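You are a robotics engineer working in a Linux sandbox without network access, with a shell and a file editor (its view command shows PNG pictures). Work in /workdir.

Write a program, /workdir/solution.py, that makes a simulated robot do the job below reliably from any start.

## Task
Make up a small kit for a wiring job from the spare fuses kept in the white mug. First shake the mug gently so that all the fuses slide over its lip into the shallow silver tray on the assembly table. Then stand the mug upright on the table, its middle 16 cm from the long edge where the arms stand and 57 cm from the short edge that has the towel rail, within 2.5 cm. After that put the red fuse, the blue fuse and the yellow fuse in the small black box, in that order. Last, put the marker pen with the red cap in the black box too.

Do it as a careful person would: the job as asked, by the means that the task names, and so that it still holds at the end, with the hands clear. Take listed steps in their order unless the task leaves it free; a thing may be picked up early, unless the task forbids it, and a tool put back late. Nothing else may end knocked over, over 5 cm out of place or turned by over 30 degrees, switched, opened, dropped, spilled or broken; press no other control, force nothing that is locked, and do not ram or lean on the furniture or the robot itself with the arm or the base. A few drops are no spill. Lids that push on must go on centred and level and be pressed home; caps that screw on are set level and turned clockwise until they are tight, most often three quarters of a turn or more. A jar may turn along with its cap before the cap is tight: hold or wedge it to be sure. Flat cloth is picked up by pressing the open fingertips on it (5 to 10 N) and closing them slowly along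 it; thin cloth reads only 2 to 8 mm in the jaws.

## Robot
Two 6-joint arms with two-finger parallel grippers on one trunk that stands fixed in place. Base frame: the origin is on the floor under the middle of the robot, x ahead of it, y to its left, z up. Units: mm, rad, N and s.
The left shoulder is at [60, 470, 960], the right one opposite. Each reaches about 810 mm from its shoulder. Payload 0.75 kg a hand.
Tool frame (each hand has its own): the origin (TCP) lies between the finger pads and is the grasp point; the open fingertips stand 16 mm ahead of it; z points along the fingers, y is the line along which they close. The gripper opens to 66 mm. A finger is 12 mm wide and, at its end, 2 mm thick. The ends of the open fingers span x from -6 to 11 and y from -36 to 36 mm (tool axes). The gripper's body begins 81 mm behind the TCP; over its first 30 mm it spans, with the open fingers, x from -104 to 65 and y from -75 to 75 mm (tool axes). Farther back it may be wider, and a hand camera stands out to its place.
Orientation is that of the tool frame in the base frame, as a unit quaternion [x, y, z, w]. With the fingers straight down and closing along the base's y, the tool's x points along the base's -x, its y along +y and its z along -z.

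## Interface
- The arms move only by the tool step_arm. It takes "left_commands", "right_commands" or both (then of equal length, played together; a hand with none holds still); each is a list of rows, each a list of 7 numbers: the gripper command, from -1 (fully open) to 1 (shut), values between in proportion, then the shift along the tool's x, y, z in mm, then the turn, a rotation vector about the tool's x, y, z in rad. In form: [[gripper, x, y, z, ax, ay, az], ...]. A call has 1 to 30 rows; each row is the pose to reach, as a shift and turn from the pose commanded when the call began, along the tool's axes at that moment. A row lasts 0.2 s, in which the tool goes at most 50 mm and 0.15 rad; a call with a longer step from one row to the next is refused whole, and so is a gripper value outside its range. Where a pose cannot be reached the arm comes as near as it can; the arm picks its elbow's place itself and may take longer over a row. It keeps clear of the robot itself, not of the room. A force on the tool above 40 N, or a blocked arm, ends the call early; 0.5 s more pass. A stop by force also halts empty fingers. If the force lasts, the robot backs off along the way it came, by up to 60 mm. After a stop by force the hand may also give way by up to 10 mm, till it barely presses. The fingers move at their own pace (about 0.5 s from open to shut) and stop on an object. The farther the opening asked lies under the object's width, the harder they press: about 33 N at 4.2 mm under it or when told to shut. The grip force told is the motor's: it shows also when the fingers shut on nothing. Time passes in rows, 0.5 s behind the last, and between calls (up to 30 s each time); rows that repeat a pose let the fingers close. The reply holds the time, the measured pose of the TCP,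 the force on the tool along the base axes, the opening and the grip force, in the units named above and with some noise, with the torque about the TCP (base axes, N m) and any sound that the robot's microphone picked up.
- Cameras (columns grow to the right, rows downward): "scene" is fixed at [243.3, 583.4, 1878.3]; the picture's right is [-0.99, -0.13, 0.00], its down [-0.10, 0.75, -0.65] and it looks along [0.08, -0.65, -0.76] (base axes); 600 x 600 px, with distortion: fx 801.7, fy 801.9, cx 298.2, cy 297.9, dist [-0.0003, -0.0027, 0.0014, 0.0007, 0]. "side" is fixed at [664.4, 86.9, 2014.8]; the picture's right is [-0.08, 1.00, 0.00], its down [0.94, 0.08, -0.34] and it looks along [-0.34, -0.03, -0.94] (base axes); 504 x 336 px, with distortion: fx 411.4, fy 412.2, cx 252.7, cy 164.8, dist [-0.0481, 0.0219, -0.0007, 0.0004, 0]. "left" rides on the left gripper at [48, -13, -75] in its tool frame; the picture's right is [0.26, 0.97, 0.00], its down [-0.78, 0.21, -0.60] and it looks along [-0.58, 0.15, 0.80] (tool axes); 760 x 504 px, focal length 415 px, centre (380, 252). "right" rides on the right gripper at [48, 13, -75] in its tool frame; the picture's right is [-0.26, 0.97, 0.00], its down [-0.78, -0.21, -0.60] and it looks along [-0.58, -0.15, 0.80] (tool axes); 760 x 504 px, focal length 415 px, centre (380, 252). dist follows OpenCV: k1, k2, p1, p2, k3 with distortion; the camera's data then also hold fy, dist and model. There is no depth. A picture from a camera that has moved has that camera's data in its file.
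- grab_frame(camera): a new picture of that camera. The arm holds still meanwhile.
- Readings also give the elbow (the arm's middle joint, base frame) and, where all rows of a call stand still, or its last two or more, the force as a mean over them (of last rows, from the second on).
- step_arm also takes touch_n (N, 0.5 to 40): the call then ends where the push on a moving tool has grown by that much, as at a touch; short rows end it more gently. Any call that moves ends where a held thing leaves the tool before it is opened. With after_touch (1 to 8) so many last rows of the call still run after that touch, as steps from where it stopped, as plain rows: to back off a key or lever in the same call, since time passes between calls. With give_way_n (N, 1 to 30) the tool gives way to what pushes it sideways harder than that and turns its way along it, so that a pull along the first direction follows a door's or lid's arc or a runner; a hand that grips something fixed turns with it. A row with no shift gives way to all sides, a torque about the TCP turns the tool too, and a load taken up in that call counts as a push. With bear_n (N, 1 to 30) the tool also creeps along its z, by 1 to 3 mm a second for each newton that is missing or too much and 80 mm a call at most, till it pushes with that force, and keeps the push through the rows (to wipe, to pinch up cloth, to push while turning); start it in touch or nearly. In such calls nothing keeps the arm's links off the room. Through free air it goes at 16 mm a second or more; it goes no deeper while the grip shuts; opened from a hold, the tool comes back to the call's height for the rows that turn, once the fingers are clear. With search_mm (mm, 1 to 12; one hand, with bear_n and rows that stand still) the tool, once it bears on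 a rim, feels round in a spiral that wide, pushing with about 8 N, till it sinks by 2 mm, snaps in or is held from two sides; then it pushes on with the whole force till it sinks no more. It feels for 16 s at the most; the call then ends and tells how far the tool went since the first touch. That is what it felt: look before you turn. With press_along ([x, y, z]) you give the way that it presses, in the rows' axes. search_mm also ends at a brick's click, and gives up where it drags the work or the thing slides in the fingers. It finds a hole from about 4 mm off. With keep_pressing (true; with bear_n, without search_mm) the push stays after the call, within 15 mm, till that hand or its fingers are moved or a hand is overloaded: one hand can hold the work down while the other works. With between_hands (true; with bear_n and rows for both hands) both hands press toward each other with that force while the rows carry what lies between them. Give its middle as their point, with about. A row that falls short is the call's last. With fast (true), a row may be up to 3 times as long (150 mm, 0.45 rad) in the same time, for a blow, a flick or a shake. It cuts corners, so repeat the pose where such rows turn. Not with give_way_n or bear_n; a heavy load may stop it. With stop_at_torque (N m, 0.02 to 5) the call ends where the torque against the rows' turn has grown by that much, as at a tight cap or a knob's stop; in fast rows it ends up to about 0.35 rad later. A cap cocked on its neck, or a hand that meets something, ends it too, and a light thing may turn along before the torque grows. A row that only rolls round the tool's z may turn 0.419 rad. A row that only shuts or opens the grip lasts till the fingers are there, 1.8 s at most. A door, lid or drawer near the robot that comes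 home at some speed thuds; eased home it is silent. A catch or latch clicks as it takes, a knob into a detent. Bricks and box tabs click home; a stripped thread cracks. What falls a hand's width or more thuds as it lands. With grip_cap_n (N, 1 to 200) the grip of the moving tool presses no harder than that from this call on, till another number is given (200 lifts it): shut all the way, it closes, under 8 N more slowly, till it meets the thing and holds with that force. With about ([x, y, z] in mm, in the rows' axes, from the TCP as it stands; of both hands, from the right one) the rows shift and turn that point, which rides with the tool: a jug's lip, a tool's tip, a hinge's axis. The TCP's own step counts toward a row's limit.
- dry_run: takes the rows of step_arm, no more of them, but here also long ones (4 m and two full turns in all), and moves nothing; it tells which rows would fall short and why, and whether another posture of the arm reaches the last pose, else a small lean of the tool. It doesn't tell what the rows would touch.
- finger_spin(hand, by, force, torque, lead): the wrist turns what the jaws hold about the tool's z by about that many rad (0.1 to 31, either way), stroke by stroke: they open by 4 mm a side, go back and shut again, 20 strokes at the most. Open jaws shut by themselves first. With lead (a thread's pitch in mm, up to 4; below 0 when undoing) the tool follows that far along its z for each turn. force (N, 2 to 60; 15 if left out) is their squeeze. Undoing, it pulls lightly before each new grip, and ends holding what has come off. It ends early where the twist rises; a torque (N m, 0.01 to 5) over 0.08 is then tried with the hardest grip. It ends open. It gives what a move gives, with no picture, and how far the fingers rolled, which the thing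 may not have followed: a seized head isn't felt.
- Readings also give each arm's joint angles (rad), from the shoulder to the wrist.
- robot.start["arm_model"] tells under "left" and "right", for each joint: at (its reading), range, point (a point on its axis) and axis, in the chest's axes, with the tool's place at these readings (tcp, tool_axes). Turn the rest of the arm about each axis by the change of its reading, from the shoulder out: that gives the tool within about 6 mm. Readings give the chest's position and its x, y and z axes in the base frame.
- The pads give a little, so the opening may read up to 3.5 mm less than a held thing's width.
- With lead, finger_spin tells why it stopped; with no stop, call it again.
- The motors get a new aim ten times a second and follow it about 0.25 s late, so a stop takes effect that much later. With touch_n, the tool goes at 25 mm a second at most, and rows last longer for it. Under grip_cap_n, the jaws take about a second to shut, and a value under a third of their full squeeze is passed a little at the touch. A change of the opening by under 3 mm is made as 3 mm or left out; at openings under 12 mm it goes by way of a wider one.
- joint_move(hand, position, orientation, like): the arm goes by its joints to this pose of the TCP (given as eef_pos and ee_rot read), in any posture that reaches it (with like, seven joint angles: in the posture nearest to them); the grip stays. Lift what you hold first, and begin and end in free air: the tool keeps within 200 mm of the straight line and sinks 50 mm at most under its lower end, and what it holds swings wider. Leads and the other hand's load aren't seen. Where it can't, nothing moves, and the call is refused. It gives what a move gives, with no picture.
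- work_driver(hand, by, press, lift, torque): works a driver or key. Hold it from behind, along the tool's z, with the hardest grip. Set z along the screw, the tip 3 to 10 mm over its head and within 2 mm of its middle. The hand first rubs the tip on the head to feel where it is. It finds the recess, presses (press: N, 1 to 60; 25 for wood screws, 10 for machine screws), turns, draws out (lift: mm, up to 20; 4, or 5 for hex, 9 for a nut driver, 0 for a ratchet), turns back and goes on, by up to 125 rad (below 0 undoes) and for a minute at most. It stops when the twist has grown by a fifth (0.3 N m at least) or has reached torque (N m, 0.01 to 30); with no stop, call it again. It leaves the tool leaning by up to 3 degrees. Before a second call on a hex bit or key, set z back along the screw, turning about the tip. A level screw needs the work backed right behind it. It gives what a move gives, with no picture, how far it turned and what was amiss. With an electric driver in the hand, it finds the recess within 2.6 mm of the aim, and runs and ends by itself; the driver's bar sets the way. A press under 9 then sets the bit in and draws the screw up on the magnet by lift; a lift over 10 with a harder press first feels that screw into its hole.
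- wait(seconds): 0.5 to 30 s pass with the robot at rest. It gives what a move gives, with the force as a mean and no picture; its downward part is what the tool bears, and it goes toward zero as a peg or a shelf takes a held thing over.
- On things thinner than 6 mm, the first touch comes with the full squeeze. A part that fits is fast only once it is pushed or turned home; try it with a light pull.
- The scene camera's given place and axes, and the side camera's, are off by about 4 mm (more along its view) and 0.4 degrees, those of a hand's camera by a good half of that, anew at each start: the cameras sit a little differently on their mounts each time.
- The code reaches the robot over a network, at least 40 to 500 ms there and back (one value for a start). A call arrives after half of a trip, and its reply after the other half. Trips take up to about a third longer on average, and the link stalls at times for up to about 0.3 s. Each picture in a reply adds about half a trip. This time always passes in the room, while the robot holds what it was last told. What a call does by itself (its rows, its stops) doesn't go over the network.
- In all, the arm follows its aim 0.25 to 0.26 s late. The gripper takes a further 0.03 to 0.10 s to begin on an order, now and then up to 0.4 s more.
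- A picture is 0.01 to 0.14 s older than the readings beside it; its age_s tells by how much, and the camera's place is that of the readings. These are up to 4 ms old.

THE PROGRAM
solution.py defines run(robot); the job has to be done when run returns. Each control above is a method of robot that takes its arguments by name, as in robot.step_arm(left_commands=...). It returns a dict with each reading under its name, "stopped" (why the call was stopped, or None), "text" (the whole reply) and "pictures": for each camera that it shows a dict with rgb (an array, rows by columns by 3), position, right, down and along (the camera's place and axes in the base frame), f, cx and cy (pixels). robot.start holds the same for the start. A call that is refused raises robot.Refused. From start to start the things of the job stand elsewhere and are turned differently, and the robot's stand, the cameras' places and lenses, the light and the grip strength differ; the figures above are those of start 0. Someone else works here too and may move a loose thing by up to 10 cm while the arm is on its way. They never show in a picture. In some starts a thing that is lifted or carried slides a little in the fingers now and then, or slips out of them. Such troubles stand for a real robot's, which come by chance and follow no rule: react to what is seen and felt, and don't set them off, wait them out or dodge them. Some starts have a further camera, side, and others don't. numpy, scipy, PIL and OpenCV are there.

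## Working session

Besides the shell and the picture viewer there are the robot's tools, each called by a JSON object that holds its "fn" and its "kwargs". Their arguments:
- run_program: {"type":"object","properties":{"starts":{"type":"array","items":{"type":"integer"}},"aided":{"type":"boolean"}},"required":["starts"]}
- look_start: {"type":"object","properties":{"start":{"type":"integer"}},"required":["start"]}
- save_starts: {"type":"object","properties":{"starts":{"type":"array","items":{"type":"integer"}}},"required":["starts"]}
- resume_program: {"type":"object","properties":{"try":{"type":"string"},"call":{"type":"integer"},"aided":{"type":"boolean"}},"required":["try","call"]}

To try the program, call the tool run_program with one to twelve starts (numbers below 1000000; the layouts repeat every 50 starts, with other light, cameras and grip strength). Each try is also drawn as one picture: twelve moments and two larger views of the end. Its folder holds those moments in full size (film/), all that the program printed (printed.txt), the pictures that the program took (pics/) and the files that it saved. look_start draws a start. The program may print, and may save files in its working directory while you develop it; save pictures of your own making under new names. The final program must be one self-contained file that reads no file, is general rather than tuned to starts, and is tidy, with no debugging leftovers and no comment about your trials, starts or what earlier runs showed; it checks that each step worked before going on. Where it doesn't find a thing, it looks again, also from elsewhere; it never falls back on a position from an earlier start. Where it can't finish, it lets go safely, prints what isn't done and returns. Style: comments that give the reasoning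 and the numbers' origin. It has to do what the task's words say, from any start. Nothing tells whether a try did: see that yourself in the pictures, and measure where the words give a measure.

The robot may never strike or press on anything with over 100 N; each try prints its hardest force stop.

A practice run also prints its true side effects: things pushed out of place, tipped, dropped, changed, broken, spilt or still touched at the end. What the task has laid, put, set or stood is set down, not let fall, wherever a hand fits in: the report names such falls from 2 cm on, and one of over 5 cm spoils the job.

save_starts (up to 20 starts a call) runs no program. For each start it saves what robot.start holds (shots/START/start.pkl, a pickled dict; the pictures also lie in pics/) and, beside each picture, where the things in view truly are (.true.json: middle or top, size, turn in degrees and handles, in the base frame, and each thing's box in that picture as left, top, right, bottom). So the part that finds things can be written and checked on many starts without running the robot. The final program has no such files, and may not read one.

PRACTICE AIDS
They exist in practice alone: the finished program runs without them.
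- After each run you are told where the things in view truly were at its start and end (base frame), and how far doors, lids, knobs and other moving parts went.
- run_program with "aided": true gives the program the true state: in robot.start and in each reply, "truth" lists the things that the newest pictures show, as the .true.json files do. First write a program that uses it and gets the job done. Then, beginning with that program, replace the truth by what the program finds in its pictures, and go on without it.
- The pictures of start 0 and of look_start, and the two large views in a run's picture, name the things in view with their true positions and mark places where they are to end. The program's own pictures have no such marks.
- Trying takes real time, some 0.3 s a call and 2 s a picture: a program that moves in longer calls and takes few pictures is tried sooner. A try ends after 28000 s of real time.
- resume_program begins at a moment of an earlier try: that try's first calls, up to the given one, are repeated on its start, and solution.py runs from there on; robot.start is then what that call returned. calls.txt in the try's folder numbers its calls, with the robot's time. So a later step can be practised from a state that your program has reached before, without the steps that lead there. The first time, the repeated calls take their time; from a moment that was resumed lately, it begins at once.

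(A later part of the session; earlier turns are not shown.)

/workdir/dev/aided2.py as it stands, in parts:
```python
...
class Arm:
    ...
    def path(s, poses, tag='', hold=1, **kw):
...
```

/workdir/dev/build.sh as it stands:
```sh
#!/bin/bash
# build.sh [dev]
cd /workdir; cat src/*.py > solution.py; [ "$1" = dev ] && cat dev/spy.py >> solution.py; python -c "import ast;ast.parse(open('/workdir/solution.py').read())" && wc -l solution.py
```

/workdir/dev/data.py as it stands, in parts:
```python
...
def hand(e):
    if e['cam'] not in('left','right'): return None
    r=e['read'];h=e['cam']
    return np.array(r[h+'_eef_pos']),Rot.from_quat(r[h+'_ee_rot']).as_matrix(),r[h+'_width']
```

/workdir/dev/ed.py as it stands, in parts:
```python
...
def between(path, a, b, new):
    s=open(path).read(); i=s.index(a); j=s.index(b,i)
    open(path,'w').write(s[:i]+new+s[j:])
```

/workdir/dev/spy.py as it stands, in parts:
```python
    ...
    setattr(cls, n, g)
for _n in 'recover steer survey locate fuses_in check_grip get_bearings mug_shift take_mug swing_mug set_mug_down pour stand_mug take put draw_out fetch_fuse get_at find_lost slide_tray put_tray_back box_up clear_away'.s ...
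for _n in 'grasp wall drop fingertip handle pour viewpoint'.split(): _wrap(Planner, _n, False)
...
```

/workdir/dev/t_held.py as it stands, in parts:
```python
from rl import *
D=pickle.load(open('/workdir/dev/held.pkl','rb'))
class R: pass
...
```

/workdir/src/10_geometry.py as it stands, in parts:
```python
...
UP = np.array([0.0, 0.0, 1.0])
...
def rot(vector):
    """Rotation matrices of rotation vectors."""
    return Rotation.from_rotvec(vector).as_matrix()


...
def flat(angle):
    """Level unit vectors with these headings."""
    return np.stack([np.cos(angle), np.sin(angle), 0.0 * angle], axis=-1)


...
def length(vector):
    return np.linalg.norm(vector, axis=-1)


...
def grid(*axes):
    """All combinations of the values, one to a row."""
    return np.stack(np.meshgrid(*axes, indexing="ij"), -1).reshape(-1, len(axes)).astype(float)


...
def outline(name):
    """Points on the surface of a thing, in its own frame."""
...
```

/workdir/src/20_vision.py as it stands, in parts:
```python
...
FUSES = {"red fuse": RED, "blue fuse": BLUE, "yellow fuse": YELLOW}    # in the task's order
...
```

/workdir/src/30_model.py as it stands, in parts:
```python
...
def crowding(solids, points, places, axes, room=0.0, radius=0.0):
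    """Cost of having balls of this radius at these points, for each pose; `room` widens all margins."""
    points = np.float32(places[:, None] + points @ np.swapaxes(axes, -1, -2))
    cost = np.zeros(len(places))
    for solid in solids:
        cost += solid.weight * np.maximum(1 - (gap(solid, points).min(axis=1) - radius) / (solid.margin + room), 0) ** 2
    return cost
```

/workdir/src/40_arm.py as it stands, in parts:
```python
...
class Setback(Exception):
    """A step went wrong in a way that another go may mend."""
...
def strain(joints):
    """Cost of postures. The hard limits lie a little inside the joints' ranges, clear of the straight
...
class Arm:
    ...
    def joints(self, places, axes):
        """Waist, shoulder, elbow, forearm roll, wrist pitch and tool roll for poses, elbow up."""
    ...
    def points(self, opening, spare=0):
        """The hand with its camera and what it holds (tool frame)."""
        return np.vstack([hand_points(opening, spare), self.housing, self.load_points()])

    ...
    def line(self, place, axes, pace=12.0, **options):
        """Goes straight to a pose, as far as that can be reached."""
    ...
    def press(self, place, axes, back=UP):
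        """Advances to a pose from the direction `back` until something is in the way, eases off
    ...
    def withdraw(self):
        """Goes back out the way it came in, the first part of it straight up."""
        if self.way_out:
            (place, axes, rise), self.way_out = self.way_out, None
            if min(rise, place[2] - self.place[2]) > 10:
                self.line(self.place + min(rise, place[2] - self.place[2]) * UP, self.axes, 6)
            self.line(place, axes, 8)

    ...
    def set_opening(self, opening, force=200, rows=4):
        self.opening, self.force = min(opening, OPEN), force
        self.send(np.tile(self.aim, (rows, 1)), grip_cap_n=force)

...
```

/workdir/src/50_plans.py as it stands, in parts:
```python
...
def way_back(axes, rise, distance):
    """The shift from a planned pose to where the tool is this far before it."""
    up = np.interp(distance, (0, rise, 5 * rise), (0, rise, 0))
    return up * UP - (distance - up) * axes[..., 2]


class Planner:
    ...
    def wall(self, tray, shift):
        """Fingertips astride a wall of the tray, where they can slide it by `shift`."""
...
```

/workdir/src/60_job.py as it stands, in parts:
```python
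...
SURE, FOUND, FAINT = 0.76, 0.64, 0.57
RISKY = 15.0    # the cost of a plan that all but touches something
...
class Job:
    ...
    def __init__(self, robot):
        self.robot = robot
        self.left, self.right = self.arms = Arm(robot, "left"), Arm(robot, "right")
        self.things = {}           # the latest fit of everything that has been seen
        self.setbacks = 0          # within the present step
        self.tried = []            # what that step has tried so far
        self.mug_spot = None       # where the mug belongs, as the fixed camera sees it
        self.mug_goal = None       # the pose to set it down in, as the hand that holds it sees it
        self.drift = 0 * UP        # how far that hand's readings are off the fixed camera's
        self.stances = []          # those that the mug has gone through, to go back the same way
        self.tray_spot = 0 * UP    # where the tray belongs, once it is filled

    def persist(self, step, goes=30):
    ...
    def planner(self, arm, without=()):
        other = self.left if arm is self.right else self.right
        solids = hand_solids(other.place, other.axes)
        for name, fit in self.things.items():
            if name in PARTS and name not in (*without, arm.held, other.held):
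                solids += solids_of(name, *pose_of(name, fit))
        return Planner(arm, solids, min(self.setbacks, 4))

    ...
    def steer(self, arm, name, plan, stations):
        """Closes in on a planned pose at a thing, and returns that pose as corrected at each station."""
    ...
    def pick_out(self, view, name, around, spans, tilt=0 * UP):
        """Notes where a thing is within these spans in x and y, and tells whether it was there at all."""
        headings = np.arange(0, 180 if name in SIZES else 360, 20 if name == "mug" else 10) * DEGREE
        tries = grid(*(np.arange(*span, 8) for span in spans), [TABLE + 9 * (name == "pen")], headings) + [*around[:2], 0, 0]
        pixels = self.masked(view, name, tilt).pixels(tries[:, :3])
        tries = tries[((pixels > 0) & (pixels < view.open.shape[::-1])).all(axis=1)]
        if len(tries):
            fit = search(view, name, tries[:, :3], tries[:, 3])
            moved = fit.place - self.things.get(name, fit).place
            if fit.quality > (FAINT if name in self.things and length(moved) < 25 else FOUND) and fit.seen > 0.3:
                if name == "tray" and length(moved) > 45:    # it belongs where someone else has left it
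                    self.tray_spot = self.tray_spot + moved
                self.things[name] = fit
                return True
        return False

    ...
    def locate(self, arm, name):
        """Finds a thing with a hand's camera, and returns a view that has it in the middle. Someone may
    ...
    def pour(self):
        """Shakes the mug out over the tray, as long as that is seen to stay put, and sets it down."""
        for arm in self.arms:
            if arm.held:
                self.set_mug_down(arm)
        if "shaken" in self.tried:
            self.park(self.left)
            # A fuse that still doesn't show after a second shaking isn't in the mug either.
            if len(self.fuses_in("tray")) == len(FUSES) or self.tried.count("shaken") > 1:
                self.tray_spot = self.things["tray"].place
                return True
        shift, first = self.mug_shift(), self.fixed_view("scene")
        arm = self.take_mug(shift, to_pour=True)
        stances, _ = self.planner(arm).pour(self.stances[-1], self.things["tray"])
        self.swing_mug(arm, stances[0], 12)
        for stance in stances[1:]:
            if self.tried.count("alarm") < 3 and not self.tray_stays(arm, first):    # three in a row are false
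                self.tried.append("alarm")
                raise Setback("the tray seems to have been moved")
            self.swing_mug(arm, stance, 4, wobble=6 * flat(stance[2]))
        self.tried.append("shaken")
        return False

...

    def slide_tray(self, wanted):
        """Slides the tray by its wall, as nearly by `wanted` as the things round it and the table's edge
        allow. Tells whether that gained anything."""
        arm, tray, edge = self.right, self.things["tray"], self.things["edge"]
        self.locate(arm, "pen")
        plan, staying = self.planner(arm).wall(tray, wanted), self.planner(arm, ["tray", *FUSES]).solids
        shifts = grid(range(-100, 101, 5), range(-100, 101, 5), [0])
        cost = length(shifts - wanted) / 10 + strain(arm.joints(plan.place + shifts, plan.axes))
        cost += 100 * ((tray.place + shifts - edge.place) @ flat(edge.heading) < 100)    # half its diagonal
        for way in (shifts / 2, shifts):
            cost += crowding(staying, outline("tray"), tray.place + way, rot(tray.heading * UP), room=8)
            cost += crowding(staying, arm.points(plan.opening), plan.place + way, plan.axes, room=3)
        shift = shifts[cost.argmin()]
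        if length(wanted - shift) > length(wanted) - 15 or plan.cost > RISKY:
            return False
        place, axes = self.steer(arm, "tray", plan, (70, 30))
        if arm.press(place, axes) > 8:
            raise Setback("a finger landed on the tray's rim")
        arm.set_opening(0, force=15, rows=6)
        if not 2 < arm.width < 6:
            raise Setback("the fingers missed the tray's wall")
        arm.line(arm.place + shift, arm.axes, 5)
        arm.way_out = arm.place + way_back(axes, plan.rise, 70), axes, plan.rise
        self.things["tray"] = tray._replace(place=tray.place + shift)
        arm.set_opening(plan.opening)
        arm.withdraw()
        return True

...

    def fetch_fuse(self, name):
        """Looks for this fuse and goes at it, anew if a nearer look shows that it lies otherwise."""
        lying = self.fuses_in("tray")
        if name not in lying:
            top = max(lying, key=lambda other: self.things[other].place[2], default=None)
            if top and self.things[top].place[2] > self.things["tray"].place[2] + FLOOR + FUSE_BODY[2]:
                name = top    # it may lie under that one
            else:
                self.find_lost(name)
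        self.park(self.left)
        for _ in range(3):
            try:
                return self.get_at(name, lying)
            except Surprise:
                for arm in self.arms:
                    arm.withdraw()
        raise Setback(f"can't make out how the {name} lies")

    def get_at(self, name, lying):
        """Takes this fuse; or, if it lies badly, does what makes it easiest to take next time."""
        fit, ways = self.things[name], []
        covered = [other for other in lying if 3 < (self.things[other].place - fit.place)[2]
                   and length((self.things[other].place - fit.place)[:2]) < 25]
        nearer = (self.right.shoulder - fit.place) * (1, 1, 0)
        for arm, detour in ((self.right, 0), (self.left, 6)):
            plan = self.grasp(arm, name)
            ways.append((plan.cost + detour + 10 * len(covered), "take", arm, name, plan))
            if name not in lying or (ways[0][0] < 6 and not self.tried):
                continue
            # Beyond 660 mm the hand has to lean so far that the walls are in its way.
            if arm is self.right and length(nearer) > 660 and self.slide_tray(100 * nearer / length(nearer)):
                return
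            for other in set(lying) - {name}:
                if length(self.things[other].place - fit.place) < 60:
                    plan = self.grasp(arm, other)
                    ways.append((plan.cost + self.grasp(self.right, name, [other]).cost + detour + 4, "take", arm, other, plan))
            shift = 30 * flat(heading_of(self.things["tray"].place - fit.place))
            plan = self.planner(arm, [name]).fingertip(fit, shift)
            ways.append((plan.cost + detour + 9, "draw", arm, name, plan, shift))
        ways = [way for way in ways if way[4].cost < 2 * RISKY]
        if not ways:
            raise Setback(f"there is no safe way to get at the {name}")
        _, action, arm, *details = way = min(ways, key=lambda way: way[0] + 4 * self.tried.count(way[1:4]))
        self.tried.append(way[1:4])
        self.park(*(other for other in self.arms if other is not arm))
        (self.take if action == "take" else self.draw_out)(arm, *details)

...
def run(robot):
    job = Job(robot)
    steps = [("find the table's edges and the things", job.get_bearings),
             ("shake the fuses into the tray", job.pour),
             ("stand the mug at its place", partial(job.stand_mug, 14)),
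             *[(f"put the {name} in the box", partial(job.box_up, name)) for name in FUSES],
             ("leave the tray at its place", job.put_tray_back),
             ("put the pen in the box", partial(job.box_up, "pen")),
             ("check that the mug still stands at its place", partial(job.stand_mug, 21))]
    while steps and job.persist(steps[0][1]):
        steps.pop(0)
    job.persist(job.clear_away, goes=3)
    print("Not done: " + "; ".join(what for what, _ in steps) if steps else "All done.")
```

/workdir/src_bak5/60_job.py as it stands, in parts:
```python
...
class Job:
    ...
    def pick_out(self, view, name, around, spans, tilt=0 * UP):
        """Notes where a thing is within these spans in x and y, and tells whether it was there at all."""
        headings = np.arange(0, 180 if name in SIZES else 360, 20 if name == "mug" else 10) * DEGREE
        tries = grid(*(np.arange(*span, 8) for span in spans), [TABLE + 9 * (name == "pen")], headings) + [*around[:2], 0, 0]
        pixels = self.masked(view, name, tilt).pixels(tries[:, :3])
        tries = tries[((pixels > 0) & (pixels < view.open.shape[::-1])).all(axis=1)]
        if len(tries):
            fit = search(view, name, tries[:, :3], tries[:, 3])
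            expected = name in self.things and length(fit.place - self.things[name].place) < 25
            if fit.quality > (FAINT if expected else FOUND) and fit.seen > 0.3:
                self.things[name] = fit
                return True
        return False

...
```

```bash
cd /workdir && python - <<'EOF'
import sys
sys.path.insert(0,'/workdir/dev'); from ed import *
sub(J,'''        self.tray_spot = 0 * UP    # where the tray belongs, once it is filled
''','''        self.slid = 0 * UP         # how far a hand has slid the tray from its place
''')
sub(J,'''            moved = fit.place - self.things.get(name, fit).place
            if fit.quality > (FAINT if name in self.things and length(moved) < 25 else FOUND) and fit.seen > 0.3:
                if name == "tray" and length(moved) > 45:    # it belongs where someone else has left it
                    self.tray_spot = self.tray_spot + moved
''','''            expected = name in self.things and length(fit.place - self.things[name].place) < 25
            if fit.quality > (FAINT if expected else FOUND) and fit.seen > 0.3:
''')
sub(J,'''                self.tray_spot = self.things["tray"].place
''','')
between(J,'''    def slide_tray(self, wanted):''','''    def fetch_fuse(self, name):''','''    def slide_tray(self, plan, shift):
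        """Slides the tray by its wall with the right hand."""
        arm = self.right
        place, axes = self.steer(arm, "tray", plan, (70, 30))
        if arm.press(place, axes) > 8:
            raise Setback("a finger landed on the tray's rim")
        arm.set_opening(0, force=15, rows=6)
        if not 2 < arm.width < 6:
            raise Setback("the fingers missed the tray's wall")
        tray, start = self.things["tray"], arm.place
        try:
            arm.line(start + shift, arm.axes, 5)
        finally:
            shift = (arm.place - start) * (1, 1, 0)
            self.things["tray"], self.slid = tray._replace(place=tray.place + shift), self.slid + shift
            arm.way_out = arm.place + way_back(axes, plan.rise, 70), axes, plan.rise
        arm.set_opening(plan.opening)
        arm.withdraw()

    def pull_tray(self, wanted):
        """Slides the tray as nearly by `wanted` as the things round it and the table's edge allow.
        Tells whether there was anything to gain."""
        arm, tray, edge = self.right, self.things["tray"], self.things["edge"]
        self.locate(arm, "pen")
        plan, staying = self.planner(arm).wall(tray, wanted), self.planner(arm, ["tray", *FUSES]).solids
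        shifts = grid(range(-100, 101, 5), range(-100, 101, 5), [0])
        cost = length(shifts - wanted) / 10 + strain(arm.joints(plan.place + shifts, plan.axes))
        cost += 100 * ((tray.place + shifts - edge.place) @ flat(edge.heading) < 100)    # half its diagonal
        for way in (shifts / 2, shifts):
            cost += crowding(staying, outline("tray"), tray.place + way, rot(tray.heading * UP), room=8)
            cost += crowding(staying, arm.points(plan.opening), plan.place + way, plan.axes, room=3)
        shift = shifts[cost.argmin()]
        worthwhile = length(wanted - shift) < length(wanted) - 15 and plan.cost < RISKY
        if worthwhile:
            self.slide_tray(plan, shift)
        return worthwhile

    def put_tray_back(self):
        """Slides the tray back the way it came, all but 12 mm, which keeps it off the mug."""
        if length(self.slid) < 25:
            return True
        self.locate(self.right, "tray")
        shift = -self.slid * (1 - 12 / length(self.slid))
        plan = self.planner(self.right).wall(self.things["tray"], shift)
        if plan.cost > 2 * RISKY:
            raise Setback("there is no safe hold on the tray")
        self.slide_tray(plan, shift)
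        return False

''')
sub(J,'''self.slide_tray(100 * nearer / length(nearer))''','''self.pull_tray(100 * nearer / length(nearer))''')
sub(J,'''             ("leave the tray at its place", job.put_tray_back),
             ("put the pen in the box", partial(job.box_up, "pen")),
             ("check that the mug still stands at its place", partial(job.stand_mug, 21))]
''','''             ("put the pen in the box", partial(job.box_up, "pen")),
             ("leave the tray at its place", job.put_tray_back),
             ("check that the mug still stands at its place", partial(job.stand_mug, 21))]
''')
sub(SPY,'find_lost slide_tray put_tray_back','find_lost slide_tray pull_tray put_tray_back')
EOF
grep -n "tray_spot" src/*.py; dev/build.sh dev; grep -H "slide_tray = True" runs/02[6-9]*/log.txt runs/03*/log.txt | cut -d: -f1 | uniq -c
```

```text
1629 solution.py
      2 runs/027_start40/log.txt
      2 runs/027_start77/log.txt
      1 runs/027_start84/log.txt
      2 runs/031_start127/log.txt
      1 runs/031_start134/log.txt
      2 runs/031_start138/log.txt
      2 runs/031_start140/log.txt
      2 runs/032_start138/log.txt
      2 runs/032_start143/log.txt
      1 runs/032_start184/log.txt
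```

{"fn": "run_program", "kwargs": {"starts": [184,234,138,143,190,177,188,102,103,104,106,107], "aided": true}}

```text
start 184: the program ran to its end; ended at 963 s after 474 calls; force stops 0; side effects: none; picture: runs/033_start184/film.png
truly, at the start (base frame, mm): mug middle [562.0, 180.0, 967.0], turned -180.0 degrees; parts tray middle [567.0, 22.0, 935.0], turned -76.0 degrees; assembly table top [832.0, -173.0, 920.0], turned -90.0 degrees; fuse middle [582.0, 168.0, 931.0], turned -90.0 degrees; parts tray middle [581.0, -200.0, 947.0], turned -83.0 degrees; fuse middle [582.0, 195.0, 943.0], turned -98.0 degrees; marker pen middle [450.0, -45.0, 929.0], turned 75.0 degrees
truly, at the end (base frame, mm): mug middle [568.0, 170.0, 967.0], turned -160.0 degrees; parts tray middle [558.0, 9.0, 935.0], turned -74.0 degrees; assembly table top [832.0, -173.0, 920.0], turned -90.0 degrees; fuse middle [623.0, -200.0, 928.0], turned 13.0 degrees; parts tray middle [585.0, -200.0, 947.0], turned -83.0 degrees; fuse middle [606.0, -195.0, 938.0], turned -167.0 degrees; fuse middle [570.0, -205.0, 928.0], turned 97.0 degrees; marker pen middle [585.0, -201.0, 943.0], turned 65.0 degrees
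truly, parts that move: cap tester bleed button slides from 0 (shut) to 6 (open) mm: -0 at the start, -0 to -0 on the way, -0 at the end; cap tester pump handle turns from 0 (shut) to 35 (open) degrees: -0 at the start, -0 to -0 on the way, -0 at the end; ring filer crank turns from 0 (shut) to 360 (open) degrees: 0 at the start, 0 to 0 on the way, 0 at the end
All done. setbacks 2
RESULT mug axis [ 5.9 -3.5] cpu 220 setbacks 2

start 234: the program ran to its end; ended at 826 s after 407 calls; force stops 0; side effects: none; picture: runs/033_start234/film.png
truly, at the start (base frame, mm): mug middle [562.0, 180.0, 967.0], turned -180.0 degrees; parts tray middle [567.0, 22.0, 935.0], turned -76.0 degrees; assembly table top [832.0, -173.0, 920.0], turned -90.0 degrees; fuse middle [582.0, 168.0, 931.0], turned -90.0 degrees; parts tray middle [581.0, -200.0, 947.0], turned -83.0 degrees; fuse middle [582.0, 193.0, 936.0], turned -90.0 degrees; fuse middle [582.0, 195.0, 943.0], turned -98.0 degrees; marker pen middle [450.0, -45.0, 929.0], turned 75.0 degrees
truly, at the end (base frame, mm): mug middle [567.0, 166.0, 967.0], turned -148.0 degrees; parts tray middle [543.0, 4.0, 935.0], turned -81.0 degrees; assembly table top [832.0, -173.0, 920.0], turned -90.0 degrees; fuse middle [593.0, -196.0, 928.0], turned -82.0 degrees; parts tray middle [585.0, -199.0, 947.0], turned -84.0 degrees; fuse middle [611.0, -158.0, 928.0], turned -38.0 degrees; fuse middle [616.0, -217.0, 933.0], turned -98.0 degrees; marker pen middle [594.0, -197.0, 941.0], turned 59.0 degrees
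truly, parts that move: cap tester pump handle turns from 0 (shut) to 35 (open) degrees: -0 at the start, -0 to -0 on the way, -0 at the end; cap tester bleed button slides from 0 (shut) to 6 (open) mm: -0 at the start, -0 to -0 on the way, -0 at the end; ring filer crank turns from 0 (shut) to 360 (open) degrees: 0 at the start, 0 to 0 on the way, 0 at the end
All done. setbacks 2
RESULT mug axis [ 3.1 -3.9] cpu 179 setbacks 2

start 138: the program ran to its end; ended at 570 s after 287 calls; force stops 0; side effects: none; picture: runs/033_start138/film.png
truly, at the start (base frame, mm): mug middle [462.0, 180.0, 967.0], turned -180.0 degrees; parts tray middle [535.0, 3.0, 935.0], turned -89.0 degrees; assembly table top [732.0, -173.0, 920.0], turned -90.0 degrees; fuse middle [482.0, 168.0, 931.0], turned -90.0 degrees; parts tray middle [421.0, -217.0, 947.0], turned -17.0 degrees; fuse middle [482.0, 193.0, 936.0], turned -90.0 degrees; fuse middle [482.0, 195.0, 943.0], turned -98.0 degrees; marker pen middle [357.0, 12.0, 929.0], turned 82.0 degrees; sponge middle [635.0, -350.0, 936.0]; spanner middle [625.0, 70.0, 923.0], turned -86.0 degrees
truly, at the end (base frame, mm): mug middle [469.0, 172.0, 967.0], turned -166.0 degrees; parts tray middle [521.0, 7.0, 935.0], turned -88.0 degrees; assembly table top [732.0, -173.0, 920.0], turned -90.0 degrees; fuse middle [441.0, -190.0, 938.0], turned -150.0 degrees; parts tray middle [423.0, -214.0, 947.0], turned -18.0 degrees; fuse middle [463.0, -232.0, 928.0], turned -23.0 degrees; fuse middle [388.0, -217.0, 928.0], turned -101.0 degrees; marker pen middle [423.0, -214.0, 934.0], turned 114.0 degrees; radiator cap middle [620.0, 485.0, 935.0], turned -10.0 degrees; sponge middle [635.0, -350.0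, 936.0]; cap tester pump handle middle [706.0, 570.0, 1063.0], turned to -0.0 degrees (shut 0.0, open 35.0)
truly, parts that move: cap tester pump handle turns from 0 (shut) to 35 (open) degrees: -0 at the start, -0 to -0 on the way, -0 at the end; cap tester bleed button slides from 0 (shut) to 6 (open) mm: -0 at the start, -0 to -0 on the way, -0 at the end; ring filer crank turns from 0 (shut) to 360 (open) degrees: 0 at the start, 0 to 0 on the way, 0 at the end
All done. setbacks 0
RESULT mug axis [ 7.4 -3.4] cpu 114 setbacks 0

start 143: the program ran to its end; ended at 893 s after 440 calls; force stops 0; side effects: mug tipped; fuse on the floor; fuse on the floor; fuse on the floor; marker on the floor; mug was dropped, not set down; picture: runs/033_start143/film.png
truly, at the start (base frame, mm): mug middle [462.0, 130.0, 967.0], turned -180.0 degrees; parts tray middle [512.0, -64.0, 935.0], turned 90.0 degrees; assembly table top [732.0, -223.0, 920.0], turned -90.0 degrees; fuse middle [482.0, 118.0, 931.0], turned -90.0 degrees; parts tray middle [455.0, -349.0, 947.0], turned -169.0 degrees; fuse middle [482.0, 143.0, 936.0], turned -90.0 degrees; fuse middle [482.0, 145.0, 943.0], turned -98.0 degrees; marker pen middle [362.0, -55.0, 929.0], turned -75.0 degrees; sponge middle [635.0, -400.0, 936.0]
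truly, at the end (base frame, mm): mug middle [328.0, -234.0, 31.0], turned -159.0 degrees; parts tray middle [516.0, -64.0, 935.0], turned 90.0 degrees; assembly table top [732.0, -223.0, 920.0], turned -90.0 degrees; parts tray middle [455.0, -349.0, 947.0], turned -169.0 degrees; marker pen middle [265.0, -96.0, 8.0], turned -12.0 degrees; radiator cap middle [620.0, 435.0, 935.0], turned -10.0 degrees; sponge middle [635.0, -400.0, 936.0]
truly, parts that move: cap tester pump handle turns from 0 (shut) to 35 (open) degrees: -0 at the start, -0 to -0 on the way, -0 at the end; cap tester bleed button slides from 0 (shut) to 6 (open) mm: -0 at the start, -0 to -0 on the way, -0 at the end; ring filer crank turns from 0 (shut) to 360 (open) degrees: 0 at the start, 0 to 0 on the way, 0 at the end
Not done: shake the fuses into the tray; stand the setbacks 30
RESULT mug axis [-134.3 -357.2] cpu 328 setbacks 30

start 190: the program ran to its end; ended at 797 s after 361 calls; force stops 0; side effects: none; picture: runs/033_start190/film.png
truly, at the start (base frame, mm): mug middle [412.0, 230.0, 967.0], turned -180.0 degrees; parts tray middle [474.0, 60.0, 935.0], turned 87.0 degrees; assembly table top [682.0, -123.0, 920.0], turned -90.0 degrees; fuse middle [432.0, 218.0, 931.0], turned -90.0 degrees; parts tray middle [414.0, -179.0, 947.0], turned -111.0 degrees; fuse middle [432.0, 243.0, 936.0], turned -90.0 degrees; fuse middle [432.0, 245.0, 943.0], turned -98.0 degrees; marker pen middle [306.0, 77.0, 929.0], turned -123.0 degrees; sponge middle [585.0, -300.0, 936.0]; spanner middle [575.0, 120.0, 923.0], turned -86.0 degrees
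truly, at the end (base frame, mm): mug middle [412.0, 224.0, 967.0], turned -175.0 degrees; parts tray middle [476.0, 63.0, 935.0], turned 86.0 degrees; assembly table top [682.0, -123.0, 920.0], turned -90.0 degrees; fuse middle [421.0, -134.0, 928.0], turned 158.0 degrees; parts tray middle [407.0, -178.0, 947.0], turned -112.0 degrees; fuse middle [414.0, -188.0, 928.0], turned -110.0 degrees; fuse middle [384.0, -172.0, 928.0], turned 148.0 degrees; marker pen middle [408.0, -173.0, 940.0], turned -151.0 degrees; radiator cap middle [570.0, 535.0, 935.0], turned -10.0 degrees; cap tester pump handle middle [656.0, 620.0, 1063.0], turned to -0.0 degrees (shut 0.0, open 35.0); sponge middle [585.0, -300.0, 936.0]; cap tester bleed button middle [634.0, 664.0, 941.0], slid to -0.0 (shut 0.0, open 6.0)
truly, parts that move: cap tester pump handle turns from 0 (shut) to 35 (open) degrees: -0 at the start, -0 to -0 on the way, -0 at the end; cap tester bleed button slides from 0 (shut) to 6 (open) mm: -0 at the start, -0 to -0 on the way, -0 at the end; ring filer crank turns from 0 (shut) to 360 (open) degrees: 0 at the start, 0 to 0 on the way, 0 at the end
All done. setbacks 2
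RESULT mug axis [ 0.9 -4.3] cpu 170 setbacks 2

start 177: the program ran to its end; ended at 560 s after 283 calls; force stops 0; side effects: none; picture: runs/033_start177/film.png
truly, at the start (base frame, mm): mug middle [412.0, 230.0, 967.0], turned -180.0 degrees; parts tray middle [467.0, 59.0, 935.0], turned 79.0 degrees; assembly table top [682.0, -123.0, 920.0], turned -90.0 degrees; fuse middle [432.0, 218.0, 931.0], turned -90.0 degrees; parts tray middle [380.0, -161.0, 947.0], turned -147.0 degrees; fuse middle [432.0, 243.0, 936.0], turned -90.0 degrees; fuse middle [432.0, 245.0, 943.0], turned -98.0 degrees; marker pen middle [306.0, 60.0, 929.0], turned 51.0 degrees; sponge middle [585.0, -300.0, 936.0]; spanner middle [575.0, 120.0, 923.0], turned -86.0 degrees
truly, at the end (base frame, mm): mug middle [415.0, 228.0, 967.0], turned -178.0 degrees; parts tray middle [457.0, 52.0, 935.0], turned 79.0 degrees; assembly table top [682.0, -123.0, 920.0], turned -90.0 degrees; fuse middle [385.0, -159.0, 928.0], turned 24.0 degrees; parts tray middle [384.0, -165.0, 947.0], turned -150.0 degrees; fuse middle [352.0, -172.0, 928.0], turned -53.0 degrees; fuse middle [422.0, -159.0, 928.0], turned -77.0 degrees; marker pen middle [392.0, -162.0, 941.0], turned 75.0 degrees; radiator cap middle [570.0, 535.0, 935.0], turned -10.0 degrees; sponge middle [585.0, -300.0, 936.0]
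truly, parts that move: cap tester pump handle turns from 0 (shut) to 35 (open) degrees: -0 at the start, -0 to -0 on the way, -0 at the end; cap tester bleed button slides from 0 (shut) to 6 (open) mm: -0 at the start, -0 to -0 on the way, -0 at the end; ring filer crank turns from 0 (shut) to 360 (open) degrees: 0 at the start, 0 to 0 on the way, 0 at the end
All done. setbacks 0
RESULT mug axis [ 4.  -1.3] cpu 115 setbacks 0

start 188: the program ran to its end; ended at 644 s after 327 calls; force stops 0; side effects: none; picture: runs/033_start188/film.png
truly, at the start (base frame, mm): mug middle [462.0, 180.0, 967.0], turned -180.0 degrees; parts tray middle [535.0, 3.0, 935.0], turned -89.0 degrees; assembly table top [732.0, -173.0, 920.0], turned -90.0 degrees; fuse middle [482.0, 168.0, 931.0], turned -90.0 degrees; parts tray middle [421.0, -217.0, 947.0], turned -17.0 degrees; fuse middle [482.0, 193.0, 936.0], turned -90.0 degrees; fuse middle [482.0, 195.0, 943.0], turned -98.0 degrees; marker pen middle [357.0, 12.0, 929.0], turned 82.0 degrees; sponge middle [635.0, -350.0, 936.0]; spanner middle [625.0, 70.0, 923.0], turned -86.0 degrees
truly, at the end (base frame, mm): mug middle [468.0, 169.0, 967.0], turned -166.0 degrees; parts tray middle [520.0, 11.0, 935.0], turned -89.0 degrees; assembly table top [732.0, -173.0, 920.0], turned -90.0 degrees; fuse middle [441.0, -204.0, 928.0], turned 162.0 degrees; parts tray middle [425.0, -206.0, 947.0], turned -19.0 degrees; fuse middle [400.0, -171.0, 928.0], turned -57.0 degrees; fuse middle [410.0, -223.0, 934.0], turned 56.0 degrees; marker pen middle [425.0, -197.0, 942.0], turned 18.0 degrees; radiator cap middle [620.0, 485.0, 935.0], turned -10.0 degrees; sponge middle [635.0, -350.0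, 936.0]
truly, parts that move: cap tester pump handle turns from 0 (shut) to 35 (open) degrees: -0 at the start, -0 to -0 on the way, -0 at the end; cap tester bleed button slides from 0 (shut) to 6 (open) mm: -0 at the start, -0 to -0 on the way, -0 at the end; ring filer crank turns from 0 (shut) to 360 (open) degrees: 0 at the start, 0 to 0 on the way, 0 at the end
All done. setbacks 0
RESULT mug axis [ 6.4 -6.4] cpu 138 setbacks 0

start 102: the program ran to its end; ended at 473 s after 246 calls; force stops 0; side effects: none; picture: runs/033_start102/film.png
truly, at the start (base frame, mm): mug middle [412.0, 130.0, 967.0], turned -180.0 degrees; parts tray middle [383.0, 21.0, 935.0], turned 179.0 degrees; assembly table top [682.0, -223.0, 920.0], turned -90.0 degrees; fuse middle [432.0, 118.0, 931.0], turned -90.0 degrees; parts tray middle [387.0, -331.0, 947.0], turned 92.0 degrees; fuse middle [432.0, 145.0, 943.0], turned -98.0 degrees; marker pen middle [327.0, -144.0, 929.0], turned -83.0 degrees; sponge middle [585.0, -400.0, 936.0]; spanner middle [575.0, 20.0, 923.0], turned -86.0 degrees; fuel injector middle [575.0, -170.0, 995.0], turned -90.0 degrees
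truly, at the end (base frame, mm): mug middle [415.0, 133.0, 967.0], turned -163.0 degrees; parts tray middle [390.0, 23.0, 935.0], turned 179.0 degrees; assembly table top [682.0, -223.0, 920.0], turned -90.0 degrees; fuse middle [390.0, -328.0, 928.0], turned -138.0 degrees; parts tray middle [395.0, -331.0, 947.0], turned 92.0 degrees; fuse middle [419.0, -356.0, 928.0], turned -138.0 degrees; fuse middle [423.0, -313.0, 928.0], turned -52.0 degrees; marker pen middle [398.0, -331.0, 941.0], turned -131.0 degrees; radiator cap middle [570.0, 435.0, 935.0], turned -10.0 degrees; sponge middle [585.0, -400.0, 936.0]; fuel injector middle [575.0, -170.0, 995.0], turned -90.0 degrees
truly, parts that move: cap tester pump handle turns from 0 (shut) to 35 (open) degrees: -0 at the start, -0 to -0 on the way, -0 at the end; cap tester bleed button slides from 0 (shut) to 6 (open) mm: -0 at the start, -0 to -0 on the way, -0 at the end; ring filer crank turns from 0 (shut) to 360 (open) degrees: 0 at the start, 0 to 0 on the way, 0 at the end
All done. setbacks 0
RESULT mug axis [3.2 8.6] cpu 104 setbacks 0

start 103: the program ran to its end; ended at 467 s after 238 calls; force stops 0; side effects: none; picture: runs/033_start103/film.png
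truly, at the start (base frame, mm): mug middle [412.0, 130.0, 967.0], turned -180.0 degrees; parts tray middle [441.0, -88.0, 935.0], turned -128.0 degrees; assembly table top [682.0, -223.0, 920.0], turned -90.0 degrees; fuse middle [432.0, 118.0, 931.0], turned -90.0 degrees; parts tray middle [397.0, -306.0, 947.0], turned -56.0 degrees; fuse middle [432.0, 143.0, 936.0], turned -90.0 degrees; fuse middle [432.0, 145.0, 943.0], turned -98.0 degrees; marker pen middle [300.0, 9.0, 929.0], turned 91.0 degrees; radiator cap middle [570.0, 435.0, 935.0], turned -10.0 degrees; sponge middle [585.0, -400.0, 936.0]; cap tester pump handle middle [656.0, 520.0, 1063.0], turned to -0.0 degrees (shut 0.0, open 35.0); cap tester bleed button middle [634.0, 564.0, 941.0], slid to -0.0 (shut 0.0, open 6.0); fuel injector middle [575.0, -170.0, 995.0], turned -90.0 degrees
truly, at the end (base frame, mm): mug middle [419.0, 122.0, 967.0], turned -171.0 degrees; parts tray middle [443.0, -87.0, 935.0], turned -129.0 degrees; assembly table top [682.0, -223.0, 920.0], turned -90.0 degrees; fuse middle [397.0, -310.0, 928.0], turned 27.0 degrees; parts tray middle [391.0, -309.0, 947.0], turned -56.0 degrees; fuse middle [376.0, -281.0, 928.0], turned 40.0 degrees; fuse middle [396.0, -349.0, 928.0], turned -170.0 degrees; marker pen middle [392.0, -307.0, 941.0], turned 167.0 degrees; radiator cap middle [570.0, 435.0, 935.0], turned -10.0 degrees; sponge middle [585.0, -400.0, 936.0]; cap tester pump handle middle [656.0, 520.0, 1063.0], turned to -0.0 degrees (shut 0.0, open 35.0); cap tester bleed button middle [634.0, 564.0, 941.0], slid to -0.0 (shut 0.0, open 6.0); fuel injector middle [575.0, -170.0, 995.0], turned -90.0 degrees
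truly, parts that move: cap tester pump handle turns from 0 (shut) to 35 (open) degrees: -0 at the start, -0 to -0 on the way, -0 at the end; cap tester bleed button slides from 0 (shut) to 6 (open) mm: -0 at the start, -0 to -0 on the way, -0 at the end; ring filer crank turns from 0 (shut) to 360 (open) degrees: 0 at the start, 0 to 0 on the way, 0 at the end
All done. setbacks 0
RESULT mug axis [ 7.8 -5. ] cpu 102 setbacks 0

start 104: the program ran to its end; ended at 533 s after 270 calls; force stops 0; side effects: none; picture: runs/033_start104/film.png
truly, at the start (base frame, mm): mug middle [412.0, 130.0, 967.0], turned -180.0 degrees; parts tray middle [462.0, -25.0, 935.0], turned -71.0 degrees; assembly table top [682.0, -223.0, 920.0], turned -90.0 degrees; fuse middle [432.0, 118.0, 931.0], turned -90.0 degrees; parts tray middle [398.0, -315.0, 947.0], turned 106.0 degrees; fuse middle [432.0, 143.0, 936.0], turned -90.0 degrees; fuse middle [432.0, 145.0, 943.0], turned -98.0 degrees; marker pen middle [307.0, -24.0, 929.0], turned -125.0 degrees; radiator cap middle [570.0, 435.0, 935.0], turned -10.0 degrees; sponge middle [585.0, -400.0, 936.0]; cap tester pump handle middle [656.0, 520.0, 1063.0], turned to -0.0 degrees (shut 0.0, open 35.0); cap tester bleed button middle [634.0, 564.0, 941.0], slid to -0.0 (shut 0.0, open 6.0); fuel injector middle [575.0, -170.0, 995.0], turned -90.0 degrees
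truly, at the end (base frame, mm): mug middle [416.0, 126.0, 967.0], turned -147.0 degrees; parts tray middle [464.0, -22.0, 935.0], turned -71.0 degrees; assembly table top [682.0, -223.0, 920.0], turned -90.0 degrees; fuse middle [400.0, -317.0, 928.0], turned 97.0 degrees; parts tray middle [405.0, -310.0, 947.0], turned 105.0 degrees; fuse middle [407.0, -274.0, 928.0], turned 9.0 degrees; fuse middle [435.0, -319.0, 928.0], turned -5.0 degrees; marker pen middle [409.0, -308.0, 941.0], turned -117.0 degrees; radiator cap middle [570.0, 435.0, 935.0], turned -10.0 degrees; sponge middle [585.0, -400.0, 936.0]; cap tester pump handle middle [656.0, 520.0, 1063.0], turned to -0.0 degrees (shut 0.0, open 35.0); cap tester bleed button middle [634.0, 564.0, 941.0], slid to -0.0 (shut 0.0, open 6.0); fuel injector middle [575.0, -170.0, 995.0], turned -90.0 degrees
truly, parts that move: cap tester pump handle turns from 0 (shut) to 35 (open) degrees: -0 at the start, -0 to -0 on the way, -0 at the end; cap tester bleed button slides from 0 (shut) to 6 (open) mm: -0 at the start, -0 to -0 on the way, -0 at the end; ring filer crank turns from 0 (shut) to 360 (open) degrees: 0 at the start, 0 to 0 on the way, 0 at the end
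All done. setbacks 1
RESULT mug axis [1.9 6.3] cpu 123 setbacks 1

start 106: the program ran to its end; ended at 488 s after 241 calls; force stops 0; side effects: none; picture: runs/033_start106/film.png
truly, at the start (base frame, mm): mug middle [412.0, 130.0, 967.0], turned -180.0 degrees; parts tray middle [440.0, -55.0, 935.0], turned -84.0 degrees; assembly table top [682.0, -223.0, 920.0], turned -90.0 degrees; fuse middle [432.0, 118.0, 931.0], turned -90.0 degrees; parts tray middle [415.0, -250.0, 947.0], turned -18.0 degrees; fuse middle [432.0, 143.0, 936.0], turned -90.0 degrees; fuse middle [432.0, 145.0, 943.0], turned -98.0 degrees; marker pen middle [296.0, -27.0, 929.0], turned 94.0 degrees; sponge middle [585.0, -400.0, 936.0]; spanner middle [575.0, 20.0, 923.0], turned -86.0 degrees; fuel injector middle [575.0, -170.0, 995.0], turned -90.0 degrees
truly, at the end (base frame, mm): mug middle [411.0, 125.0, 967.0], turned -163.0 degrees; parts tray middle [442.0, -56.0, 935.0], turned -84.0 degrees; assembly table top [682.0, -223.0, 920.0], turned -90.0 degrees; fuse middle [425.0, -251.0, 928.0], turned -28.0 degrees; parts tray middle [422.0, -253.0, 947.0], turned -19.0 degrees; fuse middle [396.0, -232.0, 928.0], turned -47.0 degrees; fuse middle [445.0, -289.0, 928.0], turned 30.0 degrees; marker pen middle [420.0, -253.0, 941.0], turned 26.0 degrees; radiator cap middle [570.0, 435.0, 935.0], turned -10.0 degrees; sponge middle [585.0, -400.0, 936.0]; cap tester pump handle middle [656.0, 520.0, 1063.0], turned to -0.0 degrees (shut 0.0, open 35.0); cap tester bleed button middle [634.0, 564.0, 941.0], slid to -0.0 (shut 0.0, open 6.0); fuel injector middle [575.0, -170.0, 995.0], turned -90.0 degrees
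truly, parts that move: cap tester pump handle turns from 0 (shut) to 35 (open) degrees: -0 at the start, -0 to -0 on the way, -0 at the end; cap tester bleed button slides from 0 (shut) to 6 (open) mm: -0 at the start, -0 to -0 on the way, -0 at the end; ring filer crank turns from 0 (shut) to 360 (open) degrees: 0 at the start, 0 to 0 on the way, 0 at the end
All done. setbacks 0
RESULT mug axis [-0.8  0.6] cpu 105 setbacks 0

start 107: the program ran to its end; ended at 504 s after 269 calls; force stops 0; side effects: none; picture: runs/033_start107/film.png
truly, at the start (base frame, mm): mug middle [462.0, 80.0, 967.0], turned -180.0 degrees; parts tray middle [492.0, -68.0, 935.0], turned 65.0 degrees; assembly table top [732.0, -272.0, 920.0], turned -90.0 degrees; fuse middle [482.0, 68.0, 931.0], turned -90.0 degrees; parts tray middle [391.0, -293.0, 947.0], turned -119.0 degrees; fuse middle [482.0, 93.0, 936.0], turned -90.0 degrees; fuse middle [482.0, 95.0, 943.0], turned -98.0 degrees; marker pen middle [350.0, -39.0, 929.0], turned 86.0 degrees; radiator cap middle [620.0, 385.0, 935.0], turned -10.0 degrees; sponge middle [635.0, -450.0, 936.0]; cap tester bleed button middle [684.0, 514.0, 941.0], slid to -0.0 (shut 0.0, open 6.0); fuel injector middle [625.0, -220.0, 995.0], turned -90.0 degrees
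truly, at the end (base frame, mm): mug middle [470.0, 78.0, 967.0], turned -168.0 degrees; parts tray middle [492.0, -64.0, 935.0], turned 65.0 degrees; assembly table top [732.0, -272.0, 920.0], turned -90.0 degrees; fuse middle [397.0, -280.0, 928.0], turned 69.0 degrees; parts tray middle [392.0, -295.0, 947.0], turned -118.0 degrees; fuse middle [382.0, -323.0, 928.0], turned -21.0 degrees; fuse middle [430.0, -298.0, 928.0], turned -112.0 degrees; marker pen middle [396.0, -296.0, 942.0], turned 24.0 degrees; sponge middle [635.0, -450.0, 936.0]; radiator cap middle [620.0, 385.0, 935.0], turned -10.0 degrees; fuel injector middle [625.0, -220.0, 995.0], turned -90.0 degrees
truly, parts that move: cap tester bleed button slides from 0 (shut) to 6 (open) mm: -0 at the start, -0 to -0 on the way, -0 at the end; cap tester pump handle turns from 0 (shut) to 35 (open) degrees: -0 at the start, -0 to -0 on the way, -0 at the end; ring filer crank turns from 0 (shut) to 360 (open) degrees: 0 at the start, 0 to 0 on the way, 0 at the end
All done. setbacks 0
RESULT mug axis [8.6 1. ] cpu 116 setbacks 0
```

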